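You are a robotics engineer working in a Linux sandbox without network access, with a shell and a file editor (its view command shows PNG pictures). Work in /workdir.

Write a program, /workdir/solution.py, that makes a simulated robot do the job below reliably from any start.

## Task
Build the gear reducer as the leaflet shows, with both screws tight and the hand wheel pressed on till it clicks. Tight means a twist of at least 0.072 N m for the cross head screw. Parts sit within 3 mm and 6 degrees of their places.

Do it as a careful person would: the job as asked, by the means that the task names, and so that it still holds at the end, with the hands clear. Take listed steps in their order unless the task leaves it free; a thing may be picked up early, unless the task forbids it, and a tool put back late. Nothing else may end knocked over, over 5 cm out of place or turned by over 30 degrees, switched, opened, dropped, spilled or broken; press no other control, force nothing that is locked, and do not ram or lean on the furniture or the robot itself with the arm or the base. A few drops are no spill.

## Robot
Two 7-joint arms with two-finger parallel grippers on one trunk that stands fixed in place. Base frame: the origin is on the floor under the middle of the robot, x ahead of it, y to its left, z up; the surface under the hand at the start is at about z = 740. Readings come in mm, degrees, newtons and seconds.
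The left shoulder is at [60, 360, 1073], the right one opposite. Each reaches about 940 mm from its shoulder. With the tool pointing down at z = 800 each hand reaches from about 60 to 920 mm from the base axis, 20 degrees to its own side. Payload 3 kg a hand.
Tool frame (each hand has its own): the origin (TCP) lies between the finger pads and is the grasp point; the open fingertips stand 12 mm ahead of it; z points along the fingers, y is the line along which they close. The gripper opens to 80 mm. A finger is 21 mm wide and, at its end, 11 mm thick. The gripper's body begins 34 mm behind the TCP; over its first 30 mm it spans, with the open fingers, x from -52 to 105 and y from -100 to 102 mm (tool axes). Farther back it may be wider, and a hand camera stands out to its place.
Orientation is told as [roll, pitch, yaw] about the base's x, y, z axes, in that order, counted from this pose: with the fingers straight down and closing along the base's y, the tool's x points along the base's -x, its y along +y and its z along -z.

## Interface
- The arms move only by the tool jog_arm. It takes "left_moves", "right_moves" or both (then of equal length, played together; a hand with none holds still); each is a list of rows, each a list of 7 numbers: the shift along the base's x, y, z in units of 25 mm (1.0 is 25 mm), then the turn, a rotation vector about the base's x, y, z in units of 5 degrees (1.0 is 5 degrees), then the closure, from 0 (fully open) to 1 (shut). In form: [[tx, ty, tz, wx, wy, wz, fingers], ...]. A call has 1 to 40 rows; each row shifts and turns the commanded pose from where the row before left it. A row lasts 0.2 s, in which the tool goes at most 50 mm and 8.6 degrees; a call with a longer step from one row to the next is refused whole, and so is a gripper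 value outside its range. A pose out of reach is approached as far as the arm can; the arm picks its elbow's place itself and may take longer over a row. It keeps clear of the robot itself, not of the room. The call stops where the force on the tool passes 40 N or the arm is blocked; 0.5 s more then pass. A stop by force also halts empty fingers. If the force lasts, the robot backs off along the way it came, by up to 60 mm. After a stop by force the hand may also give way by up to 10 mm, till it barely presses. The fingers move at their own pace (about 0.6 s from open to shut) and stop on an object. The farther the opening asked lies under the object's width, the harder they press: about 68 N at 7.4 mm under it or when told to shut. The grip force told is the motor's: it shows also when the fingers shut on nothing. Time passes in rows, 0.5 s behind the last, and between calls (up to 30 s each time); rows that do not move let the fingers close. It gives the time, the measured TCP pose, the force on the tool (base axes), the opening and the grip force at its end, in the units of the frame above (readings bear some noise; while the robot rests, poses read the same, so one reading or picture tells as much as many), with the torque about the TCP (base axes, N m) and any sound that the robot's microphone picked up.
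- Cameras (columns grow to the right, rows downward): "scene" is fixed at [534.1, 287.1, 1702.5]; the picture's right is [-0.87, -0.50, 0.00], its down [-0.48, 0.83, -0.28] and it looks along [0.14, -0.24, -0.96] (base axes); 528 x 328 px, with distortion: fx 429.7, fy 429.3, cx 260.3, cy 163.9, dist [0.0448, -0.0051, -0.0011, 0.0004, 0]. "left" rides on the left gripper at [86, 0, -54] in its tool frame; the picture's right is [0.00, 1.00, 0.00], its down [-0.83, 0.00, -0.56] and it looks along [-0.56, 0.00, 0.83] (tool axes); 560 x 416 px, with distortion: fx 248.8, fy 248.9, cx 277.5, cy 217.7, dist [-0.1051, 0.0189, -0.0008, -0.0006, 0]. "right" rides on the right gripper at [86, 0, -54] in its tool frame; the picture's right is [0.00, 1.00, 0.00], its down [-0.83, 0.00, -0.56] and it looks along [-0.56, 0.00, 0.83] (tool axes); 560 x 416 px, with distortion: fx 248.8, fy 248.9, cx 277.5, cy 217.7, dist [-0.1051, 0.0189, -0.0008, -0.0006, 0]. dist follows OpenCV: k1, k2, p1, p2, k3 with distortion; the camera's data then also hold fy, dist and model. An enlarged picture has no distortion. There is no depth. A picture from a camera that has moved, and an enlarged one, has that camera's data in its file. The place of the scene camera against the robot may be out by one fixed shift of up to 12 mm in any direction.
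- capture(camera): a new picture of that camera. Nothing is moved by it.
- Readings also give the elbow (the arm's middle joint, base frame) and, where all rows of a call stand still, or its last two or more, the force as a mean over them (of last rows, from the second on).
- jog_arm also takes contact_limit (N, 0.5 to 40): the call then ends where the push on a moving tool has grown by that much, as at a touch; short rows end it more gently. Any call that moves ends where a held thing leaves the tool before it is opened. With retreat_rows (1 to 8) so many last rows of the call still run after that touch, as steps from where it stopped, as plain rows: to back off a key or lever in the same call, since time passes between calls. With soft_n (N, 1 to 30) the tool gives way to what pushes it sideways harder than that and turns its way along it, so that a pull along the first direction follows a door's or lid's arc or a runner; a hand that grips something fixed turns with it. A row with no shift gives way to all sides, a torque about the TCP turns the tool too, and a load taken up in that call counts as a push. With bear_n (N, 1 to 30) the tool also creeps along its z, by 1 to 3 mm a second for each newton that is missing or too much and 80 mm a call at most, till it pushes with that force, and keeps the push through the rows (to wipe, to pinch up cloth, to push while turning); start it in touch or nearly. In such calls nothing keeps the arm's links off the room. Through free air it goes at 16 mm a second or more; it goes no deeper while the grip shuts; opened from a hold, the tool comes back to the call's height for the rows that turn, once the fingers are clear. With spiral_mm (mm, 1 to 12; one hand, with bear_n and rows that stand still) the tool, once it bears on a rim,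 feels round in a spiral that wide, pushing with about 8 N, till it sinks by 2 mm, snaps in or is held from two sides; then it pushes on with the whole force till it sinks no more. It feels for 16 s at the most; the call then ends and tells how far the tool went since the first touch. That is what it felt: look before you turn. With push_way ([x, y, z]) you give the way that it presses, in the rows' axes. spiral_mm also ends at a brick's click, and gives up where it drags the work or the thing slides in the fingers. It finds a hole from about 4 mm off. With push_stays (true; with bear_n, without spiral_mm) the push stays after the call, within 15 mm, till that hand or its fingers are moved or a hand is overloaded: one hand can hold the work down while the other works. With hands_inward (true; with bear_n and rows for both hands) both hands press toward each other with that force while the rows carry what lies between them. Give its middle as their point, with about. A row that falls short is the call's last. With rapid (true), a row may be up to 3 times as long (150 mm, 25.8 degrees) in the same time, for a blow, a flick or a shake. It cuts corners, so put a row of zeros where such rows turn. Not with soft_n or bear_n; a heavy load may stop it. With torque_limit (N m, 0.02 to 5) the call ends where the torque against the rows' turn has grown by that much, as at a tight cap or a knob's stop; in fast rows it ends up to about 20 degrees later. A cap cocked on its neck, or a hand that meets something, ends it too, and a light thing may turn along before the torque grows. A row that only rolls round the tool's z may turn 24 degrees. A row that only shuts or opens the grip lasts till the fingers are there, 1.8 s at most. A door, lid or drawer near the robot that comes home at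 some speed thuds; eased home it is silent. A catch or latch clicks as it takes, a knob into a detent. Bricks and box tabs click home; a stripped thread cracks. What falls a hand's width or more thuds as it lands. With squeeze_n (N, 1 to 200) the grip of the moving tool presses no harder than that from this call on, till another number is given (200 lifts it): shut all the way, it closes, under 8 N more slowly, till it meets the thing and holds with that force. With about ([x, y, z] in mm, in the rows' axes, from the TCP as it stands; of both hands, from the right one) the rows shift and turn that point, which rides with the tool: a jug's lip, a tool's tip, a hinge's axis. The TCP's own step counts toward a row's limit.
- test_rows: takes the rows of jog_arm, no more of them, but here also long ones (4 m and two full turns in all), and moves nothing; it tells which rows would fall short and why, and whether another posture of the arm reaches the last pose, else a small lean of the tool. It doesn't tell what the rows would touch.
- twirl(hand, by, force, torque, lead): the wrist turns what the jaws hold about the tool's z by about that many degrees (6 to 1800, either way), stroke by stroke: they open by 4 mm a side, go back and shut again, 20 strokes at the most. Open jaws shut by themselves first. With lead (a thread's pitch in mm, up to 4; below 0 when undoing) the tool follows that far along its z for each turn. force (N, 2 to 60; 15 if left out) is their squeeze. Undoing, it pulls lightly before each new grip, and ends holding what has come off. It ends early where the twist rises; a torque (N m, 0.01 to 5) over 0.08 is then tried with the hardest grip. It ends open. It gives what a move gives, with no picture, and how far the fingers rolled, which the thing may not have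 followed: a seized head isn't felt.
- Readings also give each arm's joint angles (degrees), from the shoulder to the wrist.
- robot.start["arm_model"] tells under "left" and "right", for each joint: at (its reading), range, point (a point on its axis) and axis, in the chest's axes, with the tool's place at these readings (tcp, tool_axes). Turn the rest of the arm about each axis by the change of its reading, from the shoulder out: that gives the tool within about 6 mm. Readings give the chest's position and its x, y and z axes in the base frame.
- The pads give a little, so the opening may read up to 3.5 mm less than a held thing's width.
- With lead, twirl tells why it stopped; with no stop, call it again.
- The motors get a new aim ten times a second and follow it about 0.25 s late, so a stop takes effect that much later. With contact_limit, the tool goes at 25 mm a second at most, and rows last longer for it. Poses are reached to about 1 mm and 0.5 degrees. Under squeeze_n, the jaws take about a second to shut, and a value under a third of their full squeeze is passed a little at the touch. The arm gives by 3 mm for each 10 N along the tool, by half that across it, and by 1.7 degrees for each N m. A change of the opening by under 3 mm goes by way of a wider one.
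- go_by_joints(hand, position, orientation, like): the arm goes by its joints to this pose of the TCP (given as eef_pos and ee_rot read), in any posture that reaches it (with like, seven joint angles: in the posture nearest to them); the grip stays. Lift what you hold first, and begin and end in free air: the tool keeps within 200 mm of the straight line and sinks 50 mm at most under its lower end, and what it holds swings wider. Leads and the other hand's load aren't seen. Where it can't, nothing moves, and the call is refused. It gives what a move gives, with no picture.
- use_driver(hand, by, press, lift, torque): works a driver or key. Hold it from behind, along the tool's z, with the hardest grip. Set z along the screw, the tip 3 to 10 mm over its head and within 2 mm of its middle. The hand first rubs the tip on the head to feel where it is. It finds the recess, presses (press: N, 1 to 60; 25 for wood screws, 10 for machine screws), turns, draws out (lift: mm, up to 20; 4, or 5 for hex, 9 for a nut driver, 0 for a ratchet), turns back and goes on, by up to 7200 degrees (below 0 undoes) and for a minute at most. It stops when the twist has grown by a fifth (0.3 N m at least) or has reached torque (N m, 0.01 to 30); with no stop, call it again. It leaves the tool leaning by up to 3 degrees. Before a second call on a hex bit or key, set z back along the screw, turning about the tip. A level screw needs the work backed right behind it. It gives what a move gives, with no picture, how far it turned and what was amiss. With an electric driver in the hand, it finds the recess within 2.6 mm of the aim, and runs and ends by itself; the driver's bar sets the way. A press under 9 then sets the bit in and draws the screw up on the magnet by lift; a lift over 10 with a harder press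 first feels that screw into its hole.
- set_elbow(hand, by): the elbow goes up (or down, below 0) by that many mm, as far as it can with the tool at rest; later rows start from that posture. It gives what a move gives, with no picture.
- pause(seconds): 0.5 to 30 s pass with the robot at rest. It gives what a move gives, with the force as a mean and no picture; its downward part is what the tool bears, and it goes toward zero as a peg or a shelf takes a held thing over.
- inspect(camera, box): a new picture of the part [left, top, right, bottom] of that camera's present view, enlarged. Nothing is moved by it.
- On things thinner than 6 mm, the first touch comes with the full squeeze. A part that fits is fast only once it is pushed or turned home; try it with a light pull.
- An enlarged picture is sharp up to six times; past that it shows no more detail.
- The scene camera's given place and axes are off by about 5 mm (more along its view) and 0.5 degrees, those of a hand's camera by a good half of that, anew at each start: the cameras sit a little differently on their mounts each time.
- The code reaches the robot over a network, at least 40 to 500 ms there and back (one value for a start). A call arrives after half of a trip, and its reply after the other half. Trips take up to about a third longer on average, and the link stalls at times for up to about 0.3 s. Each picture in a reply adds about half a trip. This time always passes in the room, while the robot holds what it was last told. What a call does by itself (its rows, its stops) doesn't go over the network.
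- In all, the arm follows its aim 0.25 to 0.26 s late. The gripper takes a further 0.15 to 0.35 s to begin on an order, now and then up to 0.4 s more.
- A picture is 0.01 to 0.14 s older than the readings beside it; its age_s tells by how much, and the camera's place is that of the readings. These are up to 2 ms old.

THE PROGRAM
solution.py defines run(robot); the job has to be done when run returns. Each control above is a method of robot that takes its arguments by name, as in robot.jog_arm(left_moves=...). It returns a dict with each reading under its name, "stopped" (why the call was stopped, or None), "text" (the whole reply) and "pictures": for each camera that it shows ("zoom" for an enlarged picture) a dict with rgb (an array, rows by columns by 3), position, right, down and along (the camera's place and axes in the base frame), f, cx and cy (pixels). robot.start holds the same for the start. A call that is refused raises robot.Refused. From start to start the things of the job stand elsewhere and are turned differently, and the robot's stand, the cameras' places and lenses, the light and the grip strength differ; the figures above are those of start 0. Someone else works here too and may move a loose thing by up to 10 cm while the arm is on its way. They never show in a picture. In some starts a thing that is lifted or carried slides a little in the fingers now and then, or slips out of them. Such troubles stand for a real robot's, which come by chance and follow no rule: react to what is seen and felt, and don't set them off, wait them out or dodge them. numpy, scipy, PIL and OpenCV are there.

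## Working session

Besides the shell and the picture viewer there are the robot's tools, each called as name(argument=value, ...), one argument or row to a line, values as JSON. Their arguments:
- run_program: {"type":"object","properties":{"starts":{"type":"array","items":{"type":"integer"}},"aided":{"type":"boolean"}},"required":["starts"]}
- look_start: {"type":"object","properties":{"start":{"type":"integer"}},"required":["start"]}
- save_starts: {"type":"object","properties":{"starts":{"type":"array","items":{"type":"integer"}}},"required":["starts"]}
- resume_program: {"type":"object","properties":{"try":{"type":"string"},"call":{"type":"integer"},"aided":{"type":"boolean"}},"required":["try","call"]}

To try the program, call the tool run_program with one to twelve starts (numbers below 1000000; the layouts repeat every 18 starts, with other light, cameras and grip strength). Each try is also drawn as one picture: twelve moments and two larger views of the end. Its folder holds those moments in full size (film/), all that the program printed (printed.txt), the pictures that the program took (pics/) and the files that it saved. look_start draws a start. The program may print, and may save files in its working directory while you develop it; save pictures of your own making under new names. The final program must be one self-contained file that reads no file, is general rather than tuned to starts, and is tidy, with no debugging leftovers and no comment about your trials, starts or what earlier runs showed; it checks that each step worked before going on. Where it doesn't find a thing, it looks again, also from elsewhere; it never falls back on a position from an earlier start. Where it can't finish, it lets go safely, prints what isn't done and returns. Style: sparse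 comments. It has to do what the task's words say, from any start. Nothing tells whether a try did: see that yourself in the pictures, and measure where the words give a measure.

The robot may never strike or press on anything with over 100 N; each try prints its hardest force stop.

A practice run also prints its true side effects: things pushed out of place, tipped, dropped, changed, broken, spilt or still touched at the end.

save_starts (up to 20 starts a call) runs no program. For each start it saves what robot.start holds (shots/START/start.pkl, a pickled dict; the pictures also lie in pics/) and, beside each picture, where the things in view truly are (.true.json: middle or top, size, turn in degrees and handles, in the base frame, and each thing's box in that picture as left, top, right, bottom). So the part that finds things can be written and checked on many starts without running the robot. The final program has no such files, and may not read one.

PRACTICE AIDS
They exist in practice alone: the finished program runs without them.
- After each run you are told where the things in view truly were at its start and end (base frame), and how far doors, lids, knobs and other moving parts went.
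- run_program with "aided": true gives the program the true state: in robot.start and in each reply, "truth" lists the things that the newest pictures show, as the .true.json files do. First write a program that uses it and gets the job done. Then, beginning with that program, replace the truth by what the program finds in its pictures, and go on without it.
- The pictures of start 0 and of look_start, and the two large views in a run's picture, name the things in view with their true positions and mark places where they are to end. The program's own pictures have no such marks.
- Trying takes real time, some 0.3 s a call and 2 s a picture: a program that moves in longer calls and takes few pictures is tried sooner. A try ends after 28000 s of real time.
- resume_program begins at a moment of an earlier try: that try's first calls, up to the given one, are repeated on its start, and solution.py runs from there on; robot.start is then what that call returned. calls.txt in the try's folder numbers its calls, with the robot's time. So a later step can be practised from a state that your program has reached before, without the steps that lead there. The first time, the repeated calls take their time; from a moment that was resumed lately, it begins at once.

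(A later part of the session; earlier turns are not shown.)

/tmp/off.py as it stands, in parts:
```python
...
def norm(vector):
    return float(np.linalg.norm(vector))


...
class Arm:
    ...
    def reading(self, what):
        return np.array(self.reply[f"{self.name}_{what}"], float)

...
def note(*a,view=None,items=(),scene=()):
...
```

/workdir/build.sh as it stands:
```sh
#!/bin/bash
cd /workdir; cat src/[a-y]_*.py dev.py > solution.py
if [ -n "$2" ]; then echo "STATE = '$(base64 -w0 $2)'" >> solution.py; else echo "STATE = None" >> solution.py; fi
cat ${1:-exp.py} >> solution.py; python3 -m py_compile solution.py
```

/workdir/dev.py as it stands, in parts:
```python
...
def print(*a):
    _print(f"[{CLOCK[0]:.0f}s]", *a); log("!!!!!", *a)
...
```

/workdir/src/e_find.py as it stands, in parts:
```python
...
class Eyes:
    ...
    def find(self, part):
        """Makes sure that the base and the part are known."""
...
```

run_program(
  starts=[600,601,602,603,604,605,606,607],
)

```text
start 600: the program ran to its end; ended at 1021 s after 484 calls; force stops 0; side effects: none; picture: runs/044_start600/film.png
truly, at the start (base frame, mm): reducer base middle [644.0, 17.0, 769.0], turned -96.0 degrees; flanged bush middle [668.0, 169.0, 748.0], turned -85.0 degrees; input shaft middle [894.0, 383.0, 783.0], turned -113.0 degrees; flanged bush middle [760.0, 220.0, 748.0], turned -118.0 degrees; short shaft middle [877.0, 343.0, 774.0], turned -113.0 degrees; flanged bush middle [696.0, 245.0, 748.0], turned -104.0 degrees; short shaft middle [860.0, 304.0, 774.0], turned -113.0 degrees; pinion gear middle [586.0, 194.0, 757.0], turned -81.0 degrees; double gear middle [651.0, 312.0, 757.0], turned -99.0 degrees; gear spacer middle [582.0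, -147.0, 747.0], turned -81.0 degrees; output gear middle [665.0, -251.0, 751.0], turned -107.0 degrees; bearing bridge middle [778.0, -12.0, 758.0], turned -123.0 degrees; cross head screw middle [844.0, 264.0, 757.0], turned -113.0 degrees; cross head screw middle [827.0, 224.0, 757.0], turned -113.0 degrees; hand wheel middle [733.0, -132.0, 749.0], turned -74.0 degrees; cross screwdriver middle [823.0, -224.0, 755.0], turned -7.0 degrees
truly, at the end (base frame, mm): reducer base middle [642.0, 21.0, 769.0], turned -96.0 degrees; flanged bush middle [647.0, 67.0, 754.0], turned -107.0 degrees; flanged bush middle [638.0, -13.0, 754.0], turned -175.0 degrees; short shaft middle [643.0, 27.0, 780.0], turned -126.0 degrees; flanged bush middle [643.0, 27.0, 754.0], turned -126.0 degrees; short shaft middle [639.0, -13.0, 780.0], turned 142.0 degrees; pinion gear middle [647.0, 67.0, 780.0], turned -93.0 degrees; double gear middle [643.0, 27.0, 779.0], turned -126.0 degrees; gear spacer middle [638.0, -13.0, 768.0], turned -81.0 degrees; output gear middle [639.0, -13.0, 786.0], turned -38.0 degrees; bearing bridge middle [643.0, 21.0, 803.0], turned -96.0 degrees; cross head screw middle [650.0, 101.0, 803.0], turned 174.0 degrees; cross head screw middle [634.0, -58.0, 803.0], turned -177.0 degrees; hand wheel middle [647.0, 68.0, 823.0], turned -61.0 degrees
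Trying again: the bush is not where it was.
The reducer is built.

start 601: the program ran to its end; ended at 1086 s after 494 calls; force stops 0; side effects: none; picture: runs/044_start601/film.png
truly, at the start (base frame, mm): reducer base middle [721.0, 31.0, 769.0], turned -109.0 degrees; flanged bush middle [726.0, 218.0, 748.0], turned -80.0 degrees; input shaft middle [826.0, 393.0, 783.0], turned -72.0 degrees; flanged bush middle [590.0, 159.0, 748.0], turned -106.0 degrees; short shaft middle [839.0, 352.0, 774.0], turned -72.0 degrees; flanged bush middle [687.0, 323.0, 748.0], turned -108.0 degrees; short shaft middle [852.0, 311.0, 774.0], turned -72.0 degrees; pinion gear middle [648.0, 191.0, 757.0], turned -104.0 degrees; double gear middle [607.0, 313.0, 757.0], turned -70.0 degrees; gear spacer middle [588.0, -108.0, 747.0], turned -110.0 degrees; output gear middle [645.0, -217.0, 751.0], turned -109.0 degrees; bearing bridge middle [866.0, 62.0, 758.0], turned -85.0 degrees; cross head screw middle [865.0, 270.0, 757.0], turned -72.0 degrees; hand wheel middle [617.0, -27.0, 749.0], turned -126.0 degrees; cross screwdriver middle [887.0, -181.0, 755.0], turned -2.0 degrees; bridge rest middle [866.0, 62.0, 747.0], turned -85.0 degrees
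truly, at the end (base frame, mm): reducer base middle [721.0, 32.0, 769.0], turned -109.0 degrees; flanged bush middle [736.0, 76.0, 754.0], turned -100.0 degrees; input shaft middle [736.0, 76.0, 789.0], turned -82.0 degrees; flanged bush middle [723.0, 37.0, 754.0], turned -109.0 degrees; short shaft middle [723.0, 37.0, 780.0], turned -109.0 degrees; flanged bush middle [709.0, -1.0, 754.0], turned 160.0 degrees; short shaft middle [709.0, -1.0, 780.0], turned -110.0 degrees; pinion gear middle [736.0, 76.0, 780.0], turned -85.0 degrees; double gear middle [723.0, 37.0, 779.0], turned -109.0 degrees; gear spacer middle [709.0, -1.0, 768.0], turned -122.0 degrees; output gear middle [710.0, -1.0, 786.0], turned -53.0 degrees; bearing bridge middle [721.0, 32.0, 803.0], turned -109.0 degrees; cross head screw middle [747.0, 107.0, 803.0], turned 170.0 degrees; cross head screw middle [694.0, -44.0, 803.0], turned -141.0 degrees; hand wheel middle [736.0, 76.0, 823.0], turned -113.0 degrees
Trying again: the output gear is not where it was.
The reducer is built.

start 602: the program ran to its end; ended at 1020 s after 468 calls; force stops 0; side effects: none; picture: runs/044_start602/film.png
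truly, at the start (base frame, mm): reducer base middle [645.0, 55.0, 769.0], turned -92.0 degrees; flanged bush middle [857.0, 81.0, 748.0], turned -121.0 degrees; input shaft middle [824.0, 347.0, 783.0], turned -96.0 degrees; flanged bush middle [658.0, 258.0, 748.0], turned -96.0 degrees; short shaft middle [820.0, 304.0, 774.0], turned -96.0 degrees; flanged bush middle [716.0, 269.0, 748.0], turned -108.0 degrees; short shaft middle [815.0, 261.0, 774.0], turned -96.0 degrees; pinion gear middle [598.0, 242.0, 757.0], turned -69.0 degrees; double gear middle [595.0, 327.0, 757.0], turned -105.0 degrees; gear spacer middle [594.0, -121.0, 747.0], turned -124.0 degrees; output gear middle [679.0, -186.0, 751.0], turned -75.0 degrees; bearing bridge middle [780.0, -27.0, 758.0], turned -69.0 degrees; cross head screw middle [811.0, 218.0, 757.0], turned -96.0 degrees; cross head screw middle [807.0, 175.0, 757.0], turned -96.0 degrees; hand wheel middle [810.0, -163.0, 749.0], turned -101.0 degrees; cross screwdriver middle [678.0, -351.0, 755.0], turned 13.0 degrees
truly, at the end (base frame, mm): reducer base middle [645.0, 56.0, 769.0], turned -92.0 degrees; flanged bush middle [647.0, 102.0, 754.0], turned -43.0 degrees; input shaft middle [647.0, 102.0, 789.0], turned -107.0 degrees; flanged bush middle [644.0, 21.0, 754.0], turned -152.0 degrees; short shaft middle [646.0, 62.0, 780.0], turned -92.0 degrees; flanged bush middle [646.0, 62.0, 754.0], turned 148.0 degrees; short shaft middle [644.0, 21.0, 780.0], turned -92.0 degrees; pinion gear middle [647.0, 102.0, 780.0], turned -108.0 degrees; double gear middle [646.0, 62.0, 779.0], turned -152.0 degrees; gear spacer middle [644.0, 21.0, 768.0], turned -125.0 degrees; output gear middle [644.0, 21.0, 786.0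], turned -32.0 degrees; bearing bridge middle [646.0, 55.0, 803.0], turned -92.0 degrees; cross head screw middle [648.0, 136.0, 803.0], turned -146.0 degrees; cross head screw middle [643.0, -24.0, 803.0], turned -147.0 degrees; hand wheel middle [647.0, 102.0, 823.0], turned -74.0 degrees; cross screwdriver middle [678.0, -351.0, 755.0], turned 13.0 degrees
The reducer is built.

start 603: the program ran to its end; ended at 959 s after 466 calls; force stops 0; side effects: none; picture: runs/044_start603/film.png
truly, at the start (base frame, mm): reducer base middle [638.0, 48.0, 769.0], turned -127.0 degrees; flanged bush middle [730.0, 191.0, 748.0], turned -106.0 degrees; input shaft middle [791.0, 336.0, 783.0], turned -87.0 degrees; flanged bush middle [860.0, 227.0, 748.0], turned -115.0 degrees; short shaft middle [793.0, 293.0, 774.0], turned -87.0 degrees; flanged bush middle [674.0, 356.0, 748.0], turned -88.0 degrees; short shaft middle [795.0, 250.0, 774.0], turned -87.0 degrees; pinion gear middle [605.0, 189.0, 757.0], turned -107.0 degrees; double gear middle [640.0, 285.0, 757.0], turned -97.0 degrees; gear spacer middle [684.0, -145.0, 747.0], turned -81.0 degrees; output gear middle [578.0, -91.0, 751.0], turned -91.0 degrees; bearing bridge middle [791.0, 23.0, 758.0], turned -67.0 degrees; cross head screw middle [797.0, 207.0, 757.0], turned -87.0 degrees; cross head screw middle [798.0, 164.0, 757.0], turned -87.0 degrees; hand wheel middle [772.0, -120.0, 749.0], turned -61.0 degrees; cross screwdriver middle [762.0, -319.0, 755.0], turned -34.0 degrees
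truly, at the end (base frame, mm): reducer base middle [638.0, 50.0, 769.0], turned -128.0 degrees; flanged bush middle [667.0, 87.0, 754.0], turned -98.0 degrees; input shaft middle [667.0, 87.0, 789.0], turned -128.0 degrees; flanged bush middle [642.0, 55.0, 754.0], turned -94.0 degrees; short shaft middle [642.0, 55.0, 780.0], turned -124.0 degrees; flanged bush middle [617.0, 23.0, 754.0], turned 106.0 degrees; short shaft middle [617.0, 23.0, 780.0], turned -134.0 degrees; pinion gear middle [667.0, 87.0, 779.0], turned -128.0 degrees; double gear middle [642.0, 55.0, 779.0], turned -128.0 degrees; gear spacer middle [617.0, 24.0, 768.0], turned -58.0 degrees; output gear middle [617.0, 23.0, 786.0], turned -73.0 degrees; bearing bridge middle [639.0, 50.0, 803.0], turned -128.0 degrees; cross head screw middle [687.0, 113.0, 803.0], turned -128.0 degrees; cross head screw middle [589.0, -13.0, 803.0], turned -164.0 degrees; hand wheel middle [667.0, 86.0, 823.0], turned -40.0 degrees; cross screwdriver middle [762.0, -319.0, 755.0], turned -34.0 degrees
The reducer is built.

start 604: the program ran to its end; ended at 1016 s after 476 calls; force stops 0; side effects: none; picture: runs/044_start604/film.png
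truly, at the start (base frame, mm): reducer base middle [698.0, 17.0, 769.0], turned -111.0 degrees; flanged bush middle [824.0, 124.0, 748.0], turned -92.0 degrees; input shaft middle [870.0, 346.0, 783.0], turned -103.0 degrees; flanged bush middle [716.0, 177.0, 748.0], turned -112.0 degrees; short shaft middle [860.0, 304.0, 774.0], turned -103.0 degrees; flanged bush middle [669.0, 282.0, 748.0], turned -97.0 degrees; short shaft middle [851.0, 262.0, 774.0], turned -103.0 degrees; pinion gear middle [622.0, 165.0, 757.0], turned -58.0 degrees; double gear middle [633.0, 355.0, 757.0], turned -66.0 degrees; gear spacer middle [569.0, -91.0, 747.0], turned -109.0 degrees; output gear middle [585.0, -204.0, 751.0], turned -94.0 degrees; bearing bridge middle [849.0, -22.0, 758.0], turned -65.0 degrees; cross head screw middle [841.0, 220.0, 757.0], turned -103.0 degrees; cross head screw middle [831.0, 179.0, 757.0], turned -103.0 degrees; hand wheel middle [774.0, -147.0, 749.0], turned -54.0 degrees; cross screwdriver middle [791.0, -323.0, 755.0], turned -25.0 degrees
truly, at the end (base frame, mm): reducer base middle [697.0, 18.0, 769.0], turned -112.0 degrees; flanged bush middle [714.0, 61.0, 754.0], turned -87.0 degrees; input shaft middle [714.0, 61.0, 789.0], turned -161.0 degrees; flanged bush middle [699.0, 24.0, 754.0], turned -124.0 degrees; short shaft middle [699.0, 24.0, 780.0], turned -107.0 degrees; flanged bush middle [684.0, -13.0, 754.0], turned -85.0 degrees; short shaft middle [684.0, -14.0, 780.0], turned -160.0 degrees; pinion gear middle [714.0, 61.0, 780.0], turned -41.0 degrees; double gear middle [699.0, 24.0, 779.0], turned -107.0 degrees; gear spacer middle [684.0, -13.0, 768.0], turned -108.0 degrees; output gear middle [684.0, -14.0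, 786.0], turned -100.0 degrees; bearing bridge middle [697.0, 18.0, 803.0], turned -112.0 degrees; cross head screw middle [727.0, 93.0, 803.0], turned -155.0 degrees; cross head screw middle [668.0, -56.0, 803.0], turned -155.0 degrees; hand wheel middle [714.0, 61.0, 823.0], turned -29.0 degrees; cross screwdriver middle [791.0, -323.0, 755.0], turned -25.0 degrees
The reducer is built.

start 605: the program ran to its end; ended at 1071 s after 495 calls; force stops 1, the hardest at 40 N; side effects: none; picture: runs/044_start605/film.png
truly, at the start (base frame, mm): reducer base middle [660.0, 29.0, 769.0], turned -90.0 degrees; flanged bush middle [715.0, 162.0, 748.0], turned -59.0 degrees; input shaft middle [807.0, 336.0, 783.0], turned -96.0 degrees; flanged bush middle [734.0, 220.0, 748.0], turned -121.0 degrees; short shaft middle [803.0, 293.0, 774.0], turned -96.0 degrees; flanged bush middle [701.0, 279.0, 748.0], turned -102.0 degrees; short shaft middle [798.0, 250.0, 774.0], turned -96.0 degrees; pinion gear middle [632.0, 234.0, 757.0], turned -74.0 degrees; double gear middle [638.0, 352.0, 757.0], turned -92.0 degrees; gear spacer middle [586.0, -54.0, 747.0], turned -57.0 degrees; output gear middle [632.0, -215.0, 751.0], turned -75.0 degrees; bearing bridge middle [785.0, -22.0, 758.0], turned -110.0 degrees; cross head screw middle [794.0, 207.0, 757.0], turned -96.0 degrees; cross head screw middle [789.0, 165.0, 757.0], turned -96.0 degrees; hand wheel middle [807.0, -150.0, 749.0], turned -75.0 degrees; shaft holder middle [798.0, 251.0, 748.0], turned -96.0 degrees
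truly, at the end (base frame, mm): reducer base middle [659.0, 31.0, 769.0], turned -90.0 degrees; flanged bush middle [659.0, 78.0, 754.0], turned -113.0 degrees; input shaft middle [659.0, 77.0, 789.0], turned -113.0 degrees; flanged bush middle [659.0, 37.0, 754.0], turned -172.0 degrees; short shaft middle [659.0, 37.0, 780.0], turned -84.0 degrees; flanged bush middle [659.0, -3.0, 754.0], turned -163.0 degrees; short shaft middle [659.0, -3.0, 780.0], turned -90.0 degrees; pinion gear middle [659.0, 78.0, 779.0], turned -111.0 degrees; double gear middle [659.0, 37.0, 779.0], turned -149.0 degrees; gear spacer middle [659.0, -3.0, 768.0], turned -102.0 degrees; output gear middle [659.0, -3.0, 786.0], turned -30.0 degrees; bearing bridge middle [659.0, 31.0, 803.0], turned -90.0 degrees; cross head screw middle [659.0, 111.0, 803.0], turned -162.0 degrees; cross head screw middle [659.0, -49.0, 803.0], turned -152.0 degrees; hand wheel middle [659.0, 77.0, 823.0], turned -54.0 degrees
Trying again: the spacer is not where it was.
The reducer is built.

start 606: the program ran to its end; ended at 1241 s after 483 calls; force stops 0; side effects: none; picture: runs/044_start606/film.png
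truly, at the start (base frame, mm): reducer base middle [687.0, 42.0, 769.0], turned -96.0 degrees; flanged bush middle [769.0, 176.0, 748.0], turned -77.0 degrees; input shaft middle [890.0, 389.0, 783.0], turned -123.0 degrees; flanged bush middle [829.0, 149.0, 748.0], turned -102.0 degrees; short shaft middle [867.0, 353.0, 774.0], turned -123.0 degrees; flanged bush middle [727.0, 230.0, 748.0], turned -124.0 degrees; short shaft middle [843.0, 317.0, 774.0], turned -123.0 degrees; pinion gear middle [609.0, 234.0, 757.0], turned -111.0 degrees; double gear middle [635.0, 327.0, 757.0], turned -90.0 degrees; gear spacer middle [650.0, -150.0, 747.0], turned -58.0 degrees; output gear middle [656.0, -244.0, 751.0], turned -78.0 degrees; bearing bridge middle [839.0, -5.0, 758.0], turned -87.0 degrees; cross head screw middle [820.0, 281.0, 757.0], turned -123.0 degrees; cross head screw middle [797.0, 245.0, 757.0], turned -123.0 degrees; hand wheel middle [733.0, -136.0, 749.0], turned -67.0 degrees; cross screwdriver middle [818.0, -202.0, 755.0], turned -2.0 degrees
truly, at the end (base frame, mm): reducer base middle [686.0, 46.0, 769.0], turned -96.0 degrees; flanged bush middle [691.0, 92.0, 754.0], turned -89.0 degrees; input shaft middle [691.0, 92.0, 789.0], turned -109.0 degrees; flanged bush middle [687.0, 51.0, 754.0], turned -79.0 degrees; short shaft middle [687.0, 51.0, 780.0], turned -84.0 degrees; flanged bush middle [682.0, 11.0, 754.0], turned -111.0 degrees; short shaft middle [683.0, 11.0, 780.0], turned 157.0 degrees; pinion gear middle [691.0, 91.0, 779.0], turned -108.0 degrees; double gear middle [687.0, 51.0, 779.0], turned -146.0 degrees; gear spacer middle [682.0, 11.0, 768.0], turned -55.0 degrees; output gear middle [683.0, 11.0, 786.0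], turned -27.0 degrees; bearing bridge middle [687.0, 45.0, 803.0], turned -96.0 degrees; cross head screw middle [695.0, 125.0, 803.0], turned -176.0 degrees; cross head screw middle [677.0, -34.0, 803.0], turned 175.0 degrees; hand wheel middle [691.0, 92.0, 823.0], turned -52.0 degrees
The reducer is built.

start 607: the program ran to its end; ended at 1025 s after 497 calls; force stops 0; side effects: none; picture: runs/044_start607/film.png
truly, at the start (base frame, mm): reducer base middle [672.0, 36.0, 769.0], turned -87.0 degrees; flanged bush middle [725.0, 216.0, 748.0], turned -126.0 degrees; input shaft middle [859.0, 383.0, 783.0], turned -90.0 degrees; flanged bush middle [752.0, 147.0, 748.0], turned -57.0 degrees; short shaft middle [858.0, 340.0, 774.0], turned -90.0 degrees; flanged bush middle [729.0, 363.0, 748.0], turned -119.0 degrees; short shaft middle [858.0, 297.0, 774.0], turned -90.0 degrees; pinion gear middle [579.0, 145.0, 757.0], turned -88.0 degrees; double gear middle [668.0, 291.0, 757.0], turned -86.0 degrees; gear spacer middle [590.0, -45.0, 747.0], turned -92.0 degrees; output gear middle [687.0, -245.0, 751.0], turned -101.0 degrees; bearing bridge middle [794.0, 8.0, 758.0], turned -66.0 degrees; cross head screw middle [858.0, 254.0, 757.0], turned -90.0 degrees; cross head screw middle [858.0, 211.0, 757.0], turned -90.0 degrees; hand wheel middle [830.0, -148.0, 749.0], turned -64.0 degrees; cross screwdriver middle [782.0, -330.0, 755.0], turned -11.0 degrees
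truly, at the end (base frame, mm): reducer base middle [671.0, 35.0, 769.0], turned -88.0 degrees; flanged bush middle [670.0, 41.0, 754.0], turned -147.0 degrees; input shaft middle [669.0, 81.0, 789.0], turned -111.0 degrees; flanged bush middle [669.0, 81.0, 754.0], turned -89.0 degrees; short shaft middle [671.0, 41.0, 780.0], turned -87.0 degrees; flanged bush middle [672.0, 1.0, 754.0], turned -156.0 degrees; short shaft middle [672.0, 1.0, 780.0], turned -155.0 degrees; pinion gear middle [669.0, 81.0, 780.0], turned -107.0 degrees; double gear middle [670.0, 41.0, 779.0], turned -147.0 degrees; gear spacer middle [672.0, 0.0, 768.0], turned -81.0 degrees; output gear middle [672.0, 0.0, 786.0], turned -152.0 degrees; bearing bridge middle [671.0, 34.0, 803.0], turned -88.0 degrees; cross head screw middle [667.0, 115.0, 803.0], turned -160.0 degrees; cross head screw middle [674.0, -45.0, 803.0], turned -153.0 degrees; hand wheel middle [669.0, 81.0, 823.0], turned -42.0 degrees; cross screwdriver middle [782.0, -330.0, 755.0], turned -11.0 degrees
Trying again: the bridge did not go home.
The reducer is built.
```

View /workdir/runs/044_start600/film.png

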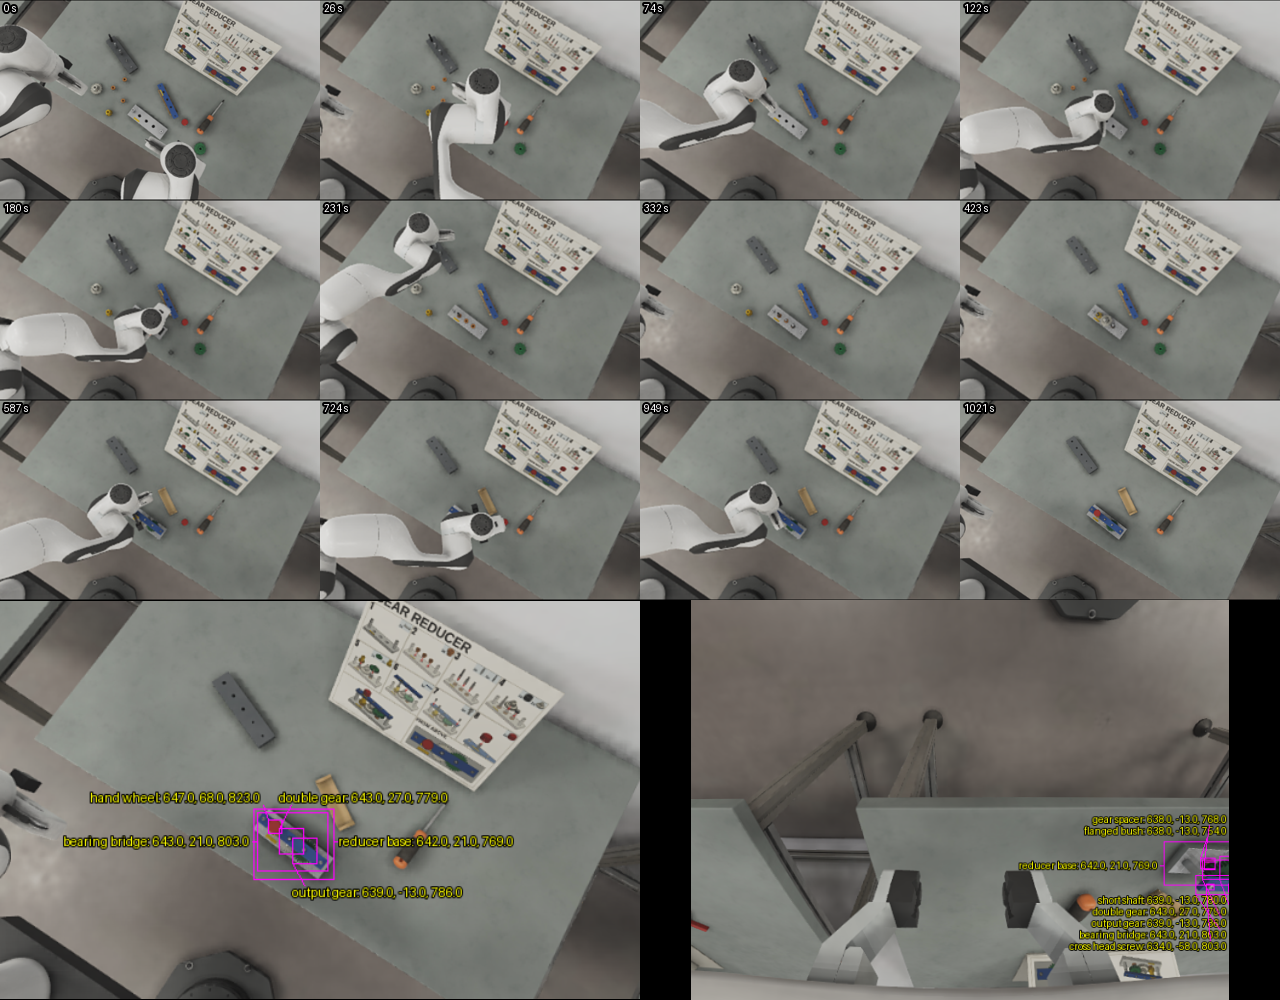

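```bash
cd /workdir && ls runs/044_start605 && grep -n -i "force\|stop" runs/044_start605/calls.txt | head -20; tail -3 runs/044_start605/calls.txt; cat runs/044_start605/printed.txt
```

```text
calls.txt
film
film.png
pics
printed.txt
solution.py
493 1064.4 s jog_arm
494 1064.6 s inspect
495 1070.8 s jog_arm
Trying again: the spacer is not where it was.
The reducer is built.
```

```bash
cd /workdir && python3 - <<'EOF'
for s in (605,603):
    L=[l.split() for l in open(f'runs/044_start{s}/calls.txt') if l[0].isdigit()]
    t=[float(l[1]) for l in L]; out=''
    for i,l in enumerate(L):
        d=t[i]-(t[i-1] if i else 0)
        out+=(f"\n{l[0]}@{t[i]:.0f} " if l[3]!='jog_arm' and L[i-1][3]=='jog_arm' else '')+(f"{d:.1f} " if l[3]=='jog_arm' else l[3][0].upper()+' ')
    print(s,out[out.find('\n',len(out)//2 if s==603 else 0):]); print()
EOF
head -3 runs/044_start605/calls.txt; ls runs/044_start605/film; cat runs/044_start605/pics/$(ls runs/044_start605/pics | grep json | tail -1)
```

```text
605 
3@4 I 2.2 1.8 
6@8 I 2.9 2.4 
9@13 C I I I I I I I I I I 3.2 
21@34 C 3.9 2.8 
24@41 C I 12.3 
27@55 I 1.9 1.5 1.8 2.5 1.6 4.5 
34@69 I I 2.1 2.8 1.7 
39@76 I 2.1 1.8 
42@80 I 4.0 
44@84 I 1.5 1.4 1.8 2.3 1.6 4.3 
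51@97 I I 2.1 2.9 1.6 
56@104 I 1.9 1.8 
59@108 I 4.2 
61@113 I 1.4 1.4 1.8 2.4 1.7 4.8 
68@126 I I 2.1 2.9 1.6 
73@134 I 2.1 1.8 
76@138 I 6.1 
78@144 I 2.4 1.5 1.8 2.3 1.6 4.7 
85@158 I I 2.0 3.0 1.7 
90@166 I 2.3 1.8 
93@170 I I 4.7 
96@176 I 2.0 1.4 1.9 2.2 1.6 5.9 
103@191 I I 2.3 3.6 2.7 1.7 
109@203 I 4.3 2.1 
112@210 I I 3.7 
115@215 I 1.8 1.4 1.9 2.4 1.6 4.7 
122@229 I I 2.3 3.1 1.6 
127@236 I 2.0 1.9 
130@240 I I 5.6 3.9 
134@251 I 2.6 2.2 
137@256 C 3.3 
139@259 I 2.0 
141@261 I 27.2 3.9 
144@293 I 2.0 1.5 1.8 2.4 1.6 3.8 
151@306 I I 2.1 5.3 4.0 4.0 1.7 
158@324 I 1.9 1.8 
161@327 I 6.2 
163@334 I 7.7 1.4 1.9 2.4 1.6 5.0 
170@354 I I 2.5 5.5 2.2 1.7 
176@367 I 2.8 1.8 
179@372 I 7.0 
181@379 I 7.1 1.4 1.8 2.5 1.7 3.4 
188@397 I I I 2.3 3.3 1.8 3.3 1.6 
196@411 I 2.3 1.8 
199@416 I 6.8 3.8 
202@426 I 6.7 1.4 1.8 2.5 1.6 3.6 
209@444 I I I 2.5 1.9 0.8 3.2 1.7 
217@457 I 2.4 1.9 
220@461 I 4.2 
222@466 I 1.2 1.4 1.8 2.3 1.6 3.6 
229@478 I I 3.2 1.7 4.2 1.7 
235@489 I 2.1 1.8 
238@493 I 7.0 3.9 
241@504 I 1.2 1.5 1.8 2.4 1.7 3.2 
248@516 I I 2.9 2.6 1.7 
253@524 I 2.0 1.8 
256@528 I 4.5 
258@533 I 1.3 1.4 1.8 2.9 1.6 3.9 
265@546 I I 2.6 2.6 1.6 
270@553 I 5.3 1.9 
273@561 I 6.3 
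275@567 I 2.4 1.8 0.9 2.4 0.8 5.3 2.0 0.9 6.0 2.1 0.8 2.6 0.9 5.2 1.6 0.9 5.8 2.2 0.8 2.5 0.8 5.2 1.5 0.8 6.1 1.9 0.8 2.5 0.8 5.2 1.6 0.9 6.0 2.1 0.8 2.7 0.8 5.2 1.5 0.8 1.3 1.6 
318@666 I 7.4 
320@674 I 3.0 1.9 0.8 2.5 0.8 5.4 2.0 0.8 6.1 2.1 0.8 2.6 0.8 5.2 1.7 0.8 6.0 2.1 0.9 2.5 0.8 5.2 1.7 0.8 6.0 2.0 0.8 2.7 0.8 5.3 1.8 0.9 6.0 2.2 0.8 2.7 0.8 5.2 2.1 0.9 6.1 2.0 0.8 2.4 0.9 5.2 1.7 0.8 6.0 2.3 0.8 2.6 0.8 5.3 2.0 0.9 6.0 2.1 0.9 2.4 0.8 5.3 1.4 0.8 6.0 2.1 0.8 3.2 0.8 8.0 1.5 0.8 6.0 2.1 0.8 2.4 0.9 5.7 1.6 0.9 2.2 2.0 0.8 2.4 2.1 1.7 0.8 1.4 1.9 0.9 2.4 1.8 1.6 0.8 1.3 1.6 
417@902 I 6.1 
419@908 I 2.3 2.0 0.8 2.6 0.9 5.2 1.4 0.8 6.1 2.0 0.8 2.4 0.9 5.2 1.6 0.8 6.1 1.7 0.8 2.5 0.8 5.3 1.8 0.8 6.1 2.0 0.9 2.4 0.8 8.1 1.4 0.9 6.0 1.9 0.8 2.5 0.8 3.5 1.5 0.8 2.8 2.1 0.9 2.2 1.1 1.6 0.9 0.8 2.1 0.8 2.3 1.1 1.6 0.8 1.3 1.6 
476@1028 I 5.9 4.2 
479@1038 I 1.3 1.4 1.9 2.2 1.7 4.2 
486@1051 I I 2.5 2.8 2.4 1.6 1.7 1.8 
494@1065 I 6.2 

603 
225@434 I 1.2 1.3 1.8 2.2 1.6 4.6 
232@447 I I 3.0 1.5 4.2 1.6 
238@458 I 2.2 1.8 
241@462 I 4.6 
243@467 I 1.2 1.4 1.7 2.2 1.6 3.1 
250@478 I I 2.7 2.8 2.1 1.6 
256@488 I 1.8 1.7 
259@491 I 3.6 
261@495 I 1.2 1.4 1.8 2.1 1.6 3.8 
268@507 I I 2.6 2.6 1.5 
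273@514 I 1.9 1.8 
276@518 I 7.6 
278@525 I 2.5 2.0 0.8 2.7 0.7 6.0 1.4 0.7 6.8 2.1 0.7 2.4 0.8 5.9 1.6 0.8 6.8 1.9 0.8 2.4 0.8 6.0 1.6 0.7 6.9 2.0 0.8 2.4 0.7 6.0 1.5 0.8 6.7 2.0 0.8 2.6 0.7 6.0 1.6 0.8 1.1 1.6 
321@629 I 7.9 
323@637 I 2.8 1.9 0.8 2.5 0.8 6.7 2.4 0.7 6.8 2.0 0.7 2.4 0.7 6.0 1.4 0.8 6.8 1.9 0.8 2.4 0.8 6.0 1.4 0.8 6.7 2.1 0.7 2.4 0.8 6.0 1.5 0.8 6.8 2.0 0.8 2.4 0.7 6.0 1.4 0.8 6.7 2.0 0.7 2.6 0.8 6.0 1.8 0.7 6.8 1.8 0.8 2.6 0.8 5.9 1.6 0.8 6.8 2.0 0.7 2.6 0.8 2.9 1.5 0.8 3.8 2.0 0.8 2.2 5.1 1.5 1.2 2.2 2.0 0.7 2.6 1.1 1.5 0.8 1.2 1.6 
404@830 I 6.9 
406@837 I 2.4 2.0 0.7 2.4 0.8 5.9 1.6 0.8 6.7 2.1 0.8 2.5 0.8 6.8 1.4 0.8 6.7 2.1 0.8 2.4 0.7 2.2 1.6 0.7 4.4 2.2 0.8 2.1 1.1 1.3 0.8 0.8 2.0 0.8 2.2 1.1 1.6 0.8 1.2 1.6 
447@918 I 6.2 4.1 
450@928 I 1.2 1.3 1.8 2.2 1.5 3.9 
457@940 I I 2.6 2.8 2.2 1.6 1.5 1.8 
465@953 I 6.0 

1 1.4 s jog_arm
2 3.3 s jog_arm
3 3.5 s inspect
00_0s.png
01_38s.png
02_86s.png
03_108s.png
04_158s.png
05_229s.png
06_342s.png
07_482s.png
08_673s.png
09_789s.png
10_923s.png
11_1071s.png
{"position": [604.1, 10.2, 928.2], "right": [-0.773, 0.6345, 0.0034], "down": [0.5281, 0.6403, 0.5578], "along": [0.3517, 0.433, -0.83], "f": 524.8, "cx": 292.5, "cy": 152.1, "age_s": 0.023}
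```

```bash
cd /workdir && grep -h -B2 -A3 -E "stopped.*(40|passed|overload)" runs/03[3-9]*/log.txt runs/04*/log.txt | grep -v "as much as was asked" | cut -c1-230 | tail -70; grep -h "stroke" runs/043*/log.txt | python3 -c "
import sys,re,numpy as np
F=[]
for l in sys.stdin:
    v=re.findall(r'\[([^\]]*)\]',l)
    F.append([float(x) for x in v[2].split()])
F=np.array(F); n=np.linalg.norm(F,axis=1); print(len(F),np.percentile(n,[50,90,99,100]).round(1)); print(F[np.argsort(-n)[:10]])
"
```

```text
[1024s #237] n083 locate bridge 0.92 [-0.7   1.    0.22  0.26 -0.01 -0.53]
[1028s #238]  pick bridge left -95.43 [ 0. -0.  0.] 271.99 [18.  0.  9.] 4.00 0.00
   <jog_arm #241> stops so far: 1, the hardest at 40 N | stopped in row 1 (left hand): the force on the tool passed its limit at 40 N (the readings are from after the stop); the commanded pose is now the measured one
      at [572.6, 447.0, 752.4] [-0.1, 0.1, -95.4] F [-0.4, 0.0, -0.4] T [-0.09, 0.03, -0.01] 24.9
[1035s #241]  gripped 24.90 [-0.4  0.  -0.4] -0.60
   <jog_arm #242> stops so far: 1, the hardest at 40 N
--
[151s #56] n020 locate bridge 0.88 [ 1.62 -0.35 -0.34  0.5  -0.07 -0.99]
[153s #57]  pick bridge left -102.48 [ 0. -0.  0.] 52.20 [-60.   0.   9.] 4.00 0.00
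   <jog_arm #59> stops so far: 1, the hardest at 40 N | stopped in row 5 (left hand): the force on the tool passed its limit at 40 N (the readings are from after the stop); the commanded pose is now the measured one
      at [782.0, 173.5, 752.0] [0.0, -0.1, -102.3] F [-0.9, -0.5, 1.7] T [0.02, 0.03, 0.04] 35.8
[159s #61]  gripped 25.30 [ 0.1 -1.1  0.3] -0.40
[161s #63] n021 in hand bridge 0.93 [ 0.37 -0.08  0.51  0.24  0.62  0.02]
161 [1.5 4.3 5.7 6.7]
[[-5.1  1.6  4. ]
 [-4.6 -3.3  2.7]
 [-3.6 -1.5  3.5]
 [-0.8 -5.   0.5]
 [ 3.5  2.5  2.7]
 [ 3.1  3.6  1.5]
 [-0.7  4.7  1.3]
 [ 3.9  0.4  2.9]
 [-2.4  2.6  3.3]
 [-1.8  4.4  0.2]]
```

```bash
cd /workdir && for s in 202 204; do ls runs/033_start$s | grep -v "^n[0-9]"; tail -2 runs/033_start$s/calls.txt; tail -4 runs/033_start$s/printed.txt | cut -c1-250; tail -3 runs/033_start$s/log.txt | cut -c1-250; done; nproc; free -g | head -2; cat dev.py | head -120; cat exp0.py
```

```text
calls.txt
film.png
log.txt
printed.txt
solution.py
249 594.5 s inspect
250 597.1 s inspect
[585s #243]  pick screw left -69.51 [0.09 0.08 0.  ] 32.00 [0.  0.  7.5] 14.00 0.12
[590s #246]  gripped 7.40 [0.5 0.3 0.4] 0.22
[594s #249] n086 in hand screw 0.58 [-0.24 -0.47  2.43  7.28  1.55 -0.08]
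calls.txt
film.png
log.txt
printed.txt
solution.py
142 301.6 s inspect
143 302.6 s inspect
[292s #136]  pick spacer right 59.62 [ 0. -0.  0.] 230.65 [0. 0. 9.] 9.00 0.00
[297s #139]  gripped 17.20 [ 0.2  0.  -0.2] -0.41
[301s #142] n053 in hand spacer 0.93 [-1.25  0.05 -0.12 -0.02 -0.76 -0.01]
2
               total        used        free      shared  buff/cache   available
Mem:               3           0           3           0           0           3


# ---- dev hooks
import pickle, time, os
np.set_printoptions(precision=2, suppress=True, linewidth=200)
NOTES = []
def log(*a):
    with open("log.txt", "a") as f: f.write(" ".join(map(str, a)) + "\n")
_print = print
def print(*a):
    _print(f"[{CLOCK[0]:.0f}s]", *a); log("!!!!!", *a)
CLOCK = [0.0]
def note(*args, view=None, items=(), scene=()):
    txt = " ".join(f"{a:.2f}" if isinstance(a, (float, np.floating)) else str(a) for a in args)
    tag = ""
    if args[0] == "pick": LAST[0] = args[1]
    if view is not None:
        tag = f"n{len(NOTES):03d}"
        NOTES.append(dict(txt=txt, rgb=view.rgb, f=view.f, centre=view.centre, pose=view.pose, poses=[p for _, p in items]))
        im = view.rgb.copy()
        for shape, pose in items:
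            p, _ = outline(view, shape, pose, scene)
            for u, v in view.project(carry(pose, p)):
                cv2.circle(im, (int(round(u * 16)), int(round(v * 16))), 9, (255, 0, 255), -1, cv2.LINE_AA, 4)
        cv2.putText(im, txt[:60], (3, 405), 0, 0.45, (255, 255, 0), 1)
        cv2.imwrite(f"{tag}.jpg", im[:, :, ::-1])
    log(f"[{CLOCK[0]:.0f}s #{CALLS[0]}] {tag} {txt}")
EXAMS = []; STRAY = [None]; TABLECOL = {}; OVERS = []
_ov_init = Overview.__init__
def _ov(self, arm):
    _ov_init(self, arm); self.arm = dict(tool=arm.pose, opening=arm.opening)
    if hasattr(arm, "name"): TABLECOL[arm.name] = np.median(self.view.tone[self.bare & self.valid], 0)
Overview.__init__ = _ov
def keep_examine(cell, kind, views, point, top, found, scene, hunches):
    found = Fit(found[0][1], found[0][0], 0) if found else None
    tr = [t for t in TRUTH.get("now", []) if NAMES.get(t["name"]) is kind and norm(np.subtract(t["centre"], point)[:2]) < 70]
    EXAMS.append(dict(kind=kind.name, views=[dict(rgb=v.rgb, f=v.f, centre=v.centre, pose=v.pose) for v in views], point=point, top=top,
                      scene=[(p.kind.name, p.pose) for p in cell.parts if p.known and any(p.kind.shape is s and np.allclose(p.pose, q) for s, q in scene)],
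                      found=found and found.pose, truth=tr, note=len(NOTES), hunches=hunches, stray=STRAY[0], table=TABLECOL.get(max(cell.arms, key=lambda a: a.pose[0, 3]).name)))
    for v in views:
        note("examine", len(EXAMS) - 1, kind.name, *([found.support, carry(found.pose, kind.middle), lean_of(found.pose)] if found else ["-", point]), view=v,
             items=[(kind.shape, found.pose)] if found else [], scene=scene)
    log("      truth", [(t["centre"], t["yaw"], t["tilt"]) for t in tr])
JOB = []; DROPS = {}; RNG = [None]
_job_init = Job.__init__
def _init(self, robot):
    _job_init(self, robot); JOB.append(self)
Job.__init__ = _init
def inject(f, k):
    """opens the fingers in mid carry"""
    if not JOB or not DROPS or set(k) - {"left_moves", "right_moves"}: return None
    key = next(iter(k)); arm = JOB[0].cell.arms[key[0] == "r"]; rows = k[key]
    if arm.part is None or rows[0][6] != 1.0: return None
    i = JOB[0].cell.kit.index(arm.part)
    if i not in DROPS: return None
    moving = [n for n, r in enumerate(rows) if norm(r[:6]) > 0.01]
    if DROPS[i] >= len(moving):
        DROPS[i] -= len(moving); return None
    n = moving[DROPS.pop(i)]
    wide = 1 - (arm.grip.width + 5) / 80
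    if n: f(**{key: rows[:n]})
    f(**{key: [[*(np.array(r[:6]) * 0.5).tolist(), wide] for r in rows[n:n + 2]]})
    r = f(**{key: [[0, 0, 0.3, 0, 0, 0, wide]] * 2 + [[0, 0, 0, 0, 0, 0, 1.0]] * 5})
    r["stopped"] = "injected: the held thing left the tool"
    return r
CALLS = [0]; LAST = [None]; SEEN = set()
TRUTH = {}
class Spy:
    def __init__(self, robot):
        self._r = robot; self.start = robot.start; self.Refused = robot.Refused
    def __getattr__(self, name):
        f = getattr(self._r, name)
        def call(**k):
            r = (inject(f, k) if name == 'jog_arm' else None) or f(**k); CALLS[0] += 1
            CLOCK[0] = r.get("time", CLOCK[0])
            if "truth" in r: TRUTH["now"] = r["truth"]
            if name not in ("inspect", "capture"):
                extra = [l for l in r["text"].split("\n") if not ("so far" in l and (l in SEEN or SEEN.add(l))) and not l.startswith(("time", "left_", "right_", "chest", "left joints", "right joints"))]
                if extra: log(f"   <{name} #{CALLS[0]}>", " | ".join(extra)[:400])
                if r.get("stopped"):
                    h = "left" if "left_moves" in k or k.get("hand") == "left" else "right"
                    log("      at", r[h + "_eef_pos"], r[h + "_ee_rot"], "F", r[h + "_force"], "T", r[h + "_torque"], r[h + "_opening"])
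                    if "left the tool" in r["stopped"]:
                        _print(f"[{CLOCK[0]:.0f}s] SLIP", LAST[0], r[h + "_eef_pos"])
            return r
        return call
def truth(name):
    return [(t["centre"], t["yaw"], t["tilt"]) for t in TRUTH.get("now", []) if t["name"] == name]
def dump():
    pickle.dump(NOTES, open("notes.pkl", "wb")); pickle.dump(EXAMS, open("exams.pkl", "wb")); pickle.dump(OVERS, open("overs.pkl", "wb"))
NAMES = {"reducer base": BASE, "flanged bush": BUSH, "input shaft": INPUT_SHAFT, "short shaft": SHORT_SHAFT, "pinion gear": PINION,
         "double gear": DOUBLE_GEAR, "gear spacer": SPACER, "output gear": OUTPUT_GEAR, "bearing bridge": BRIDGE, "hand wheel": WHEEL}
NAMES["cross head screw"] = SCREW
def show_truth(cell, *names, last=None):
    for t in TRUTH.get("now", []):
        if t["name"] in names and (t["name"] == "reducer base" or norm(np.subtract(t["centre"], last.middle)[:2]) < 15):
            log("      truth", t["name"], t["centre"], "foot/top", t["foot_top_z"], "yaw", t["yaw"], "tilt", t["tilt"])
_run = run
def run(robot):
    try:
        _run(Spy(robot))
    finally:
        dump()
```

```bash
cd /workdir && cat > exp7.py <<'EOF'
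import sys
_run0 = _run
_shut = Arm.shut
def shut2(self, force):
    if sys._getframe(1).f_code.co_name == "pick":
        _shut(self, 25)
        note("touched", self.opening, self.reading("grasp_force"), self.reading("force"))
    _shut(self, force)
def _run(robot):
    base = [t["centre"] for t in robot.start["truth"] if t["name"] == "reducer base"]
    if base and abs(base[0][0] - 660) < 1.1 and abs(base[0][1] - 29) < 1.1:
        print("as it is")
        return _run0(robot)
    Arm.shut = shut2
    seed = int(abs(robot.start["right_eef_pos"][0] * 1000 + robot.start["left_eef_pos"][1] * 37)) % 100003
    rng = np.random.default_rng(seed + SALT)
    for i in rng.choice(14, NDROPS, replace=False, p=np.array([.5, .3, .3, 1, 1, 1, 1, 1, 1, 1, 1, 1.5, 1.5, 1.3]) / 14.4):
        DROPS[int(i)] = int(rng.integers(4, 40))
    print("drops", DROPS)
    _run0(robot)
SALT, NDROPS = 7, 3
EOF
python3 -c "print(sum([.5, .3, .3, 1, 1, 1, 1, 1, 1, 1, 1, 1.5, 1.5, 1.3]))"; python3 -c "print(605%18,[s%18 for s in (414,415,416,417,418,419,420,421,422,424,426,428,430)])"
```

```text
13.4
11 [0, 1, 2, 3, 4, 5, 6, 7, 8, 10, 12, 14, 16]
```

```bash
cd /workdir && sed -i 's#/ 14.4#/ 13.4#' exp7.py && ./build.sh exp7.py && python3 -m py_compile solution.py && tail -5 solution.py
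```

```text
    for i in rng.choice(14, NDROPS, replace=False, p=np.array([.5, .3, .3, 1, 1, 1, 1, 1, 1, 1, 1, 1.5, 1.5, 1.3]) / 13.4):
        DROPS[int(i)] = int(rng.integers(4, 40))
    print("drops", DROPS)
    _run0(robot)
SALT, NDROPS = 7, 3
```

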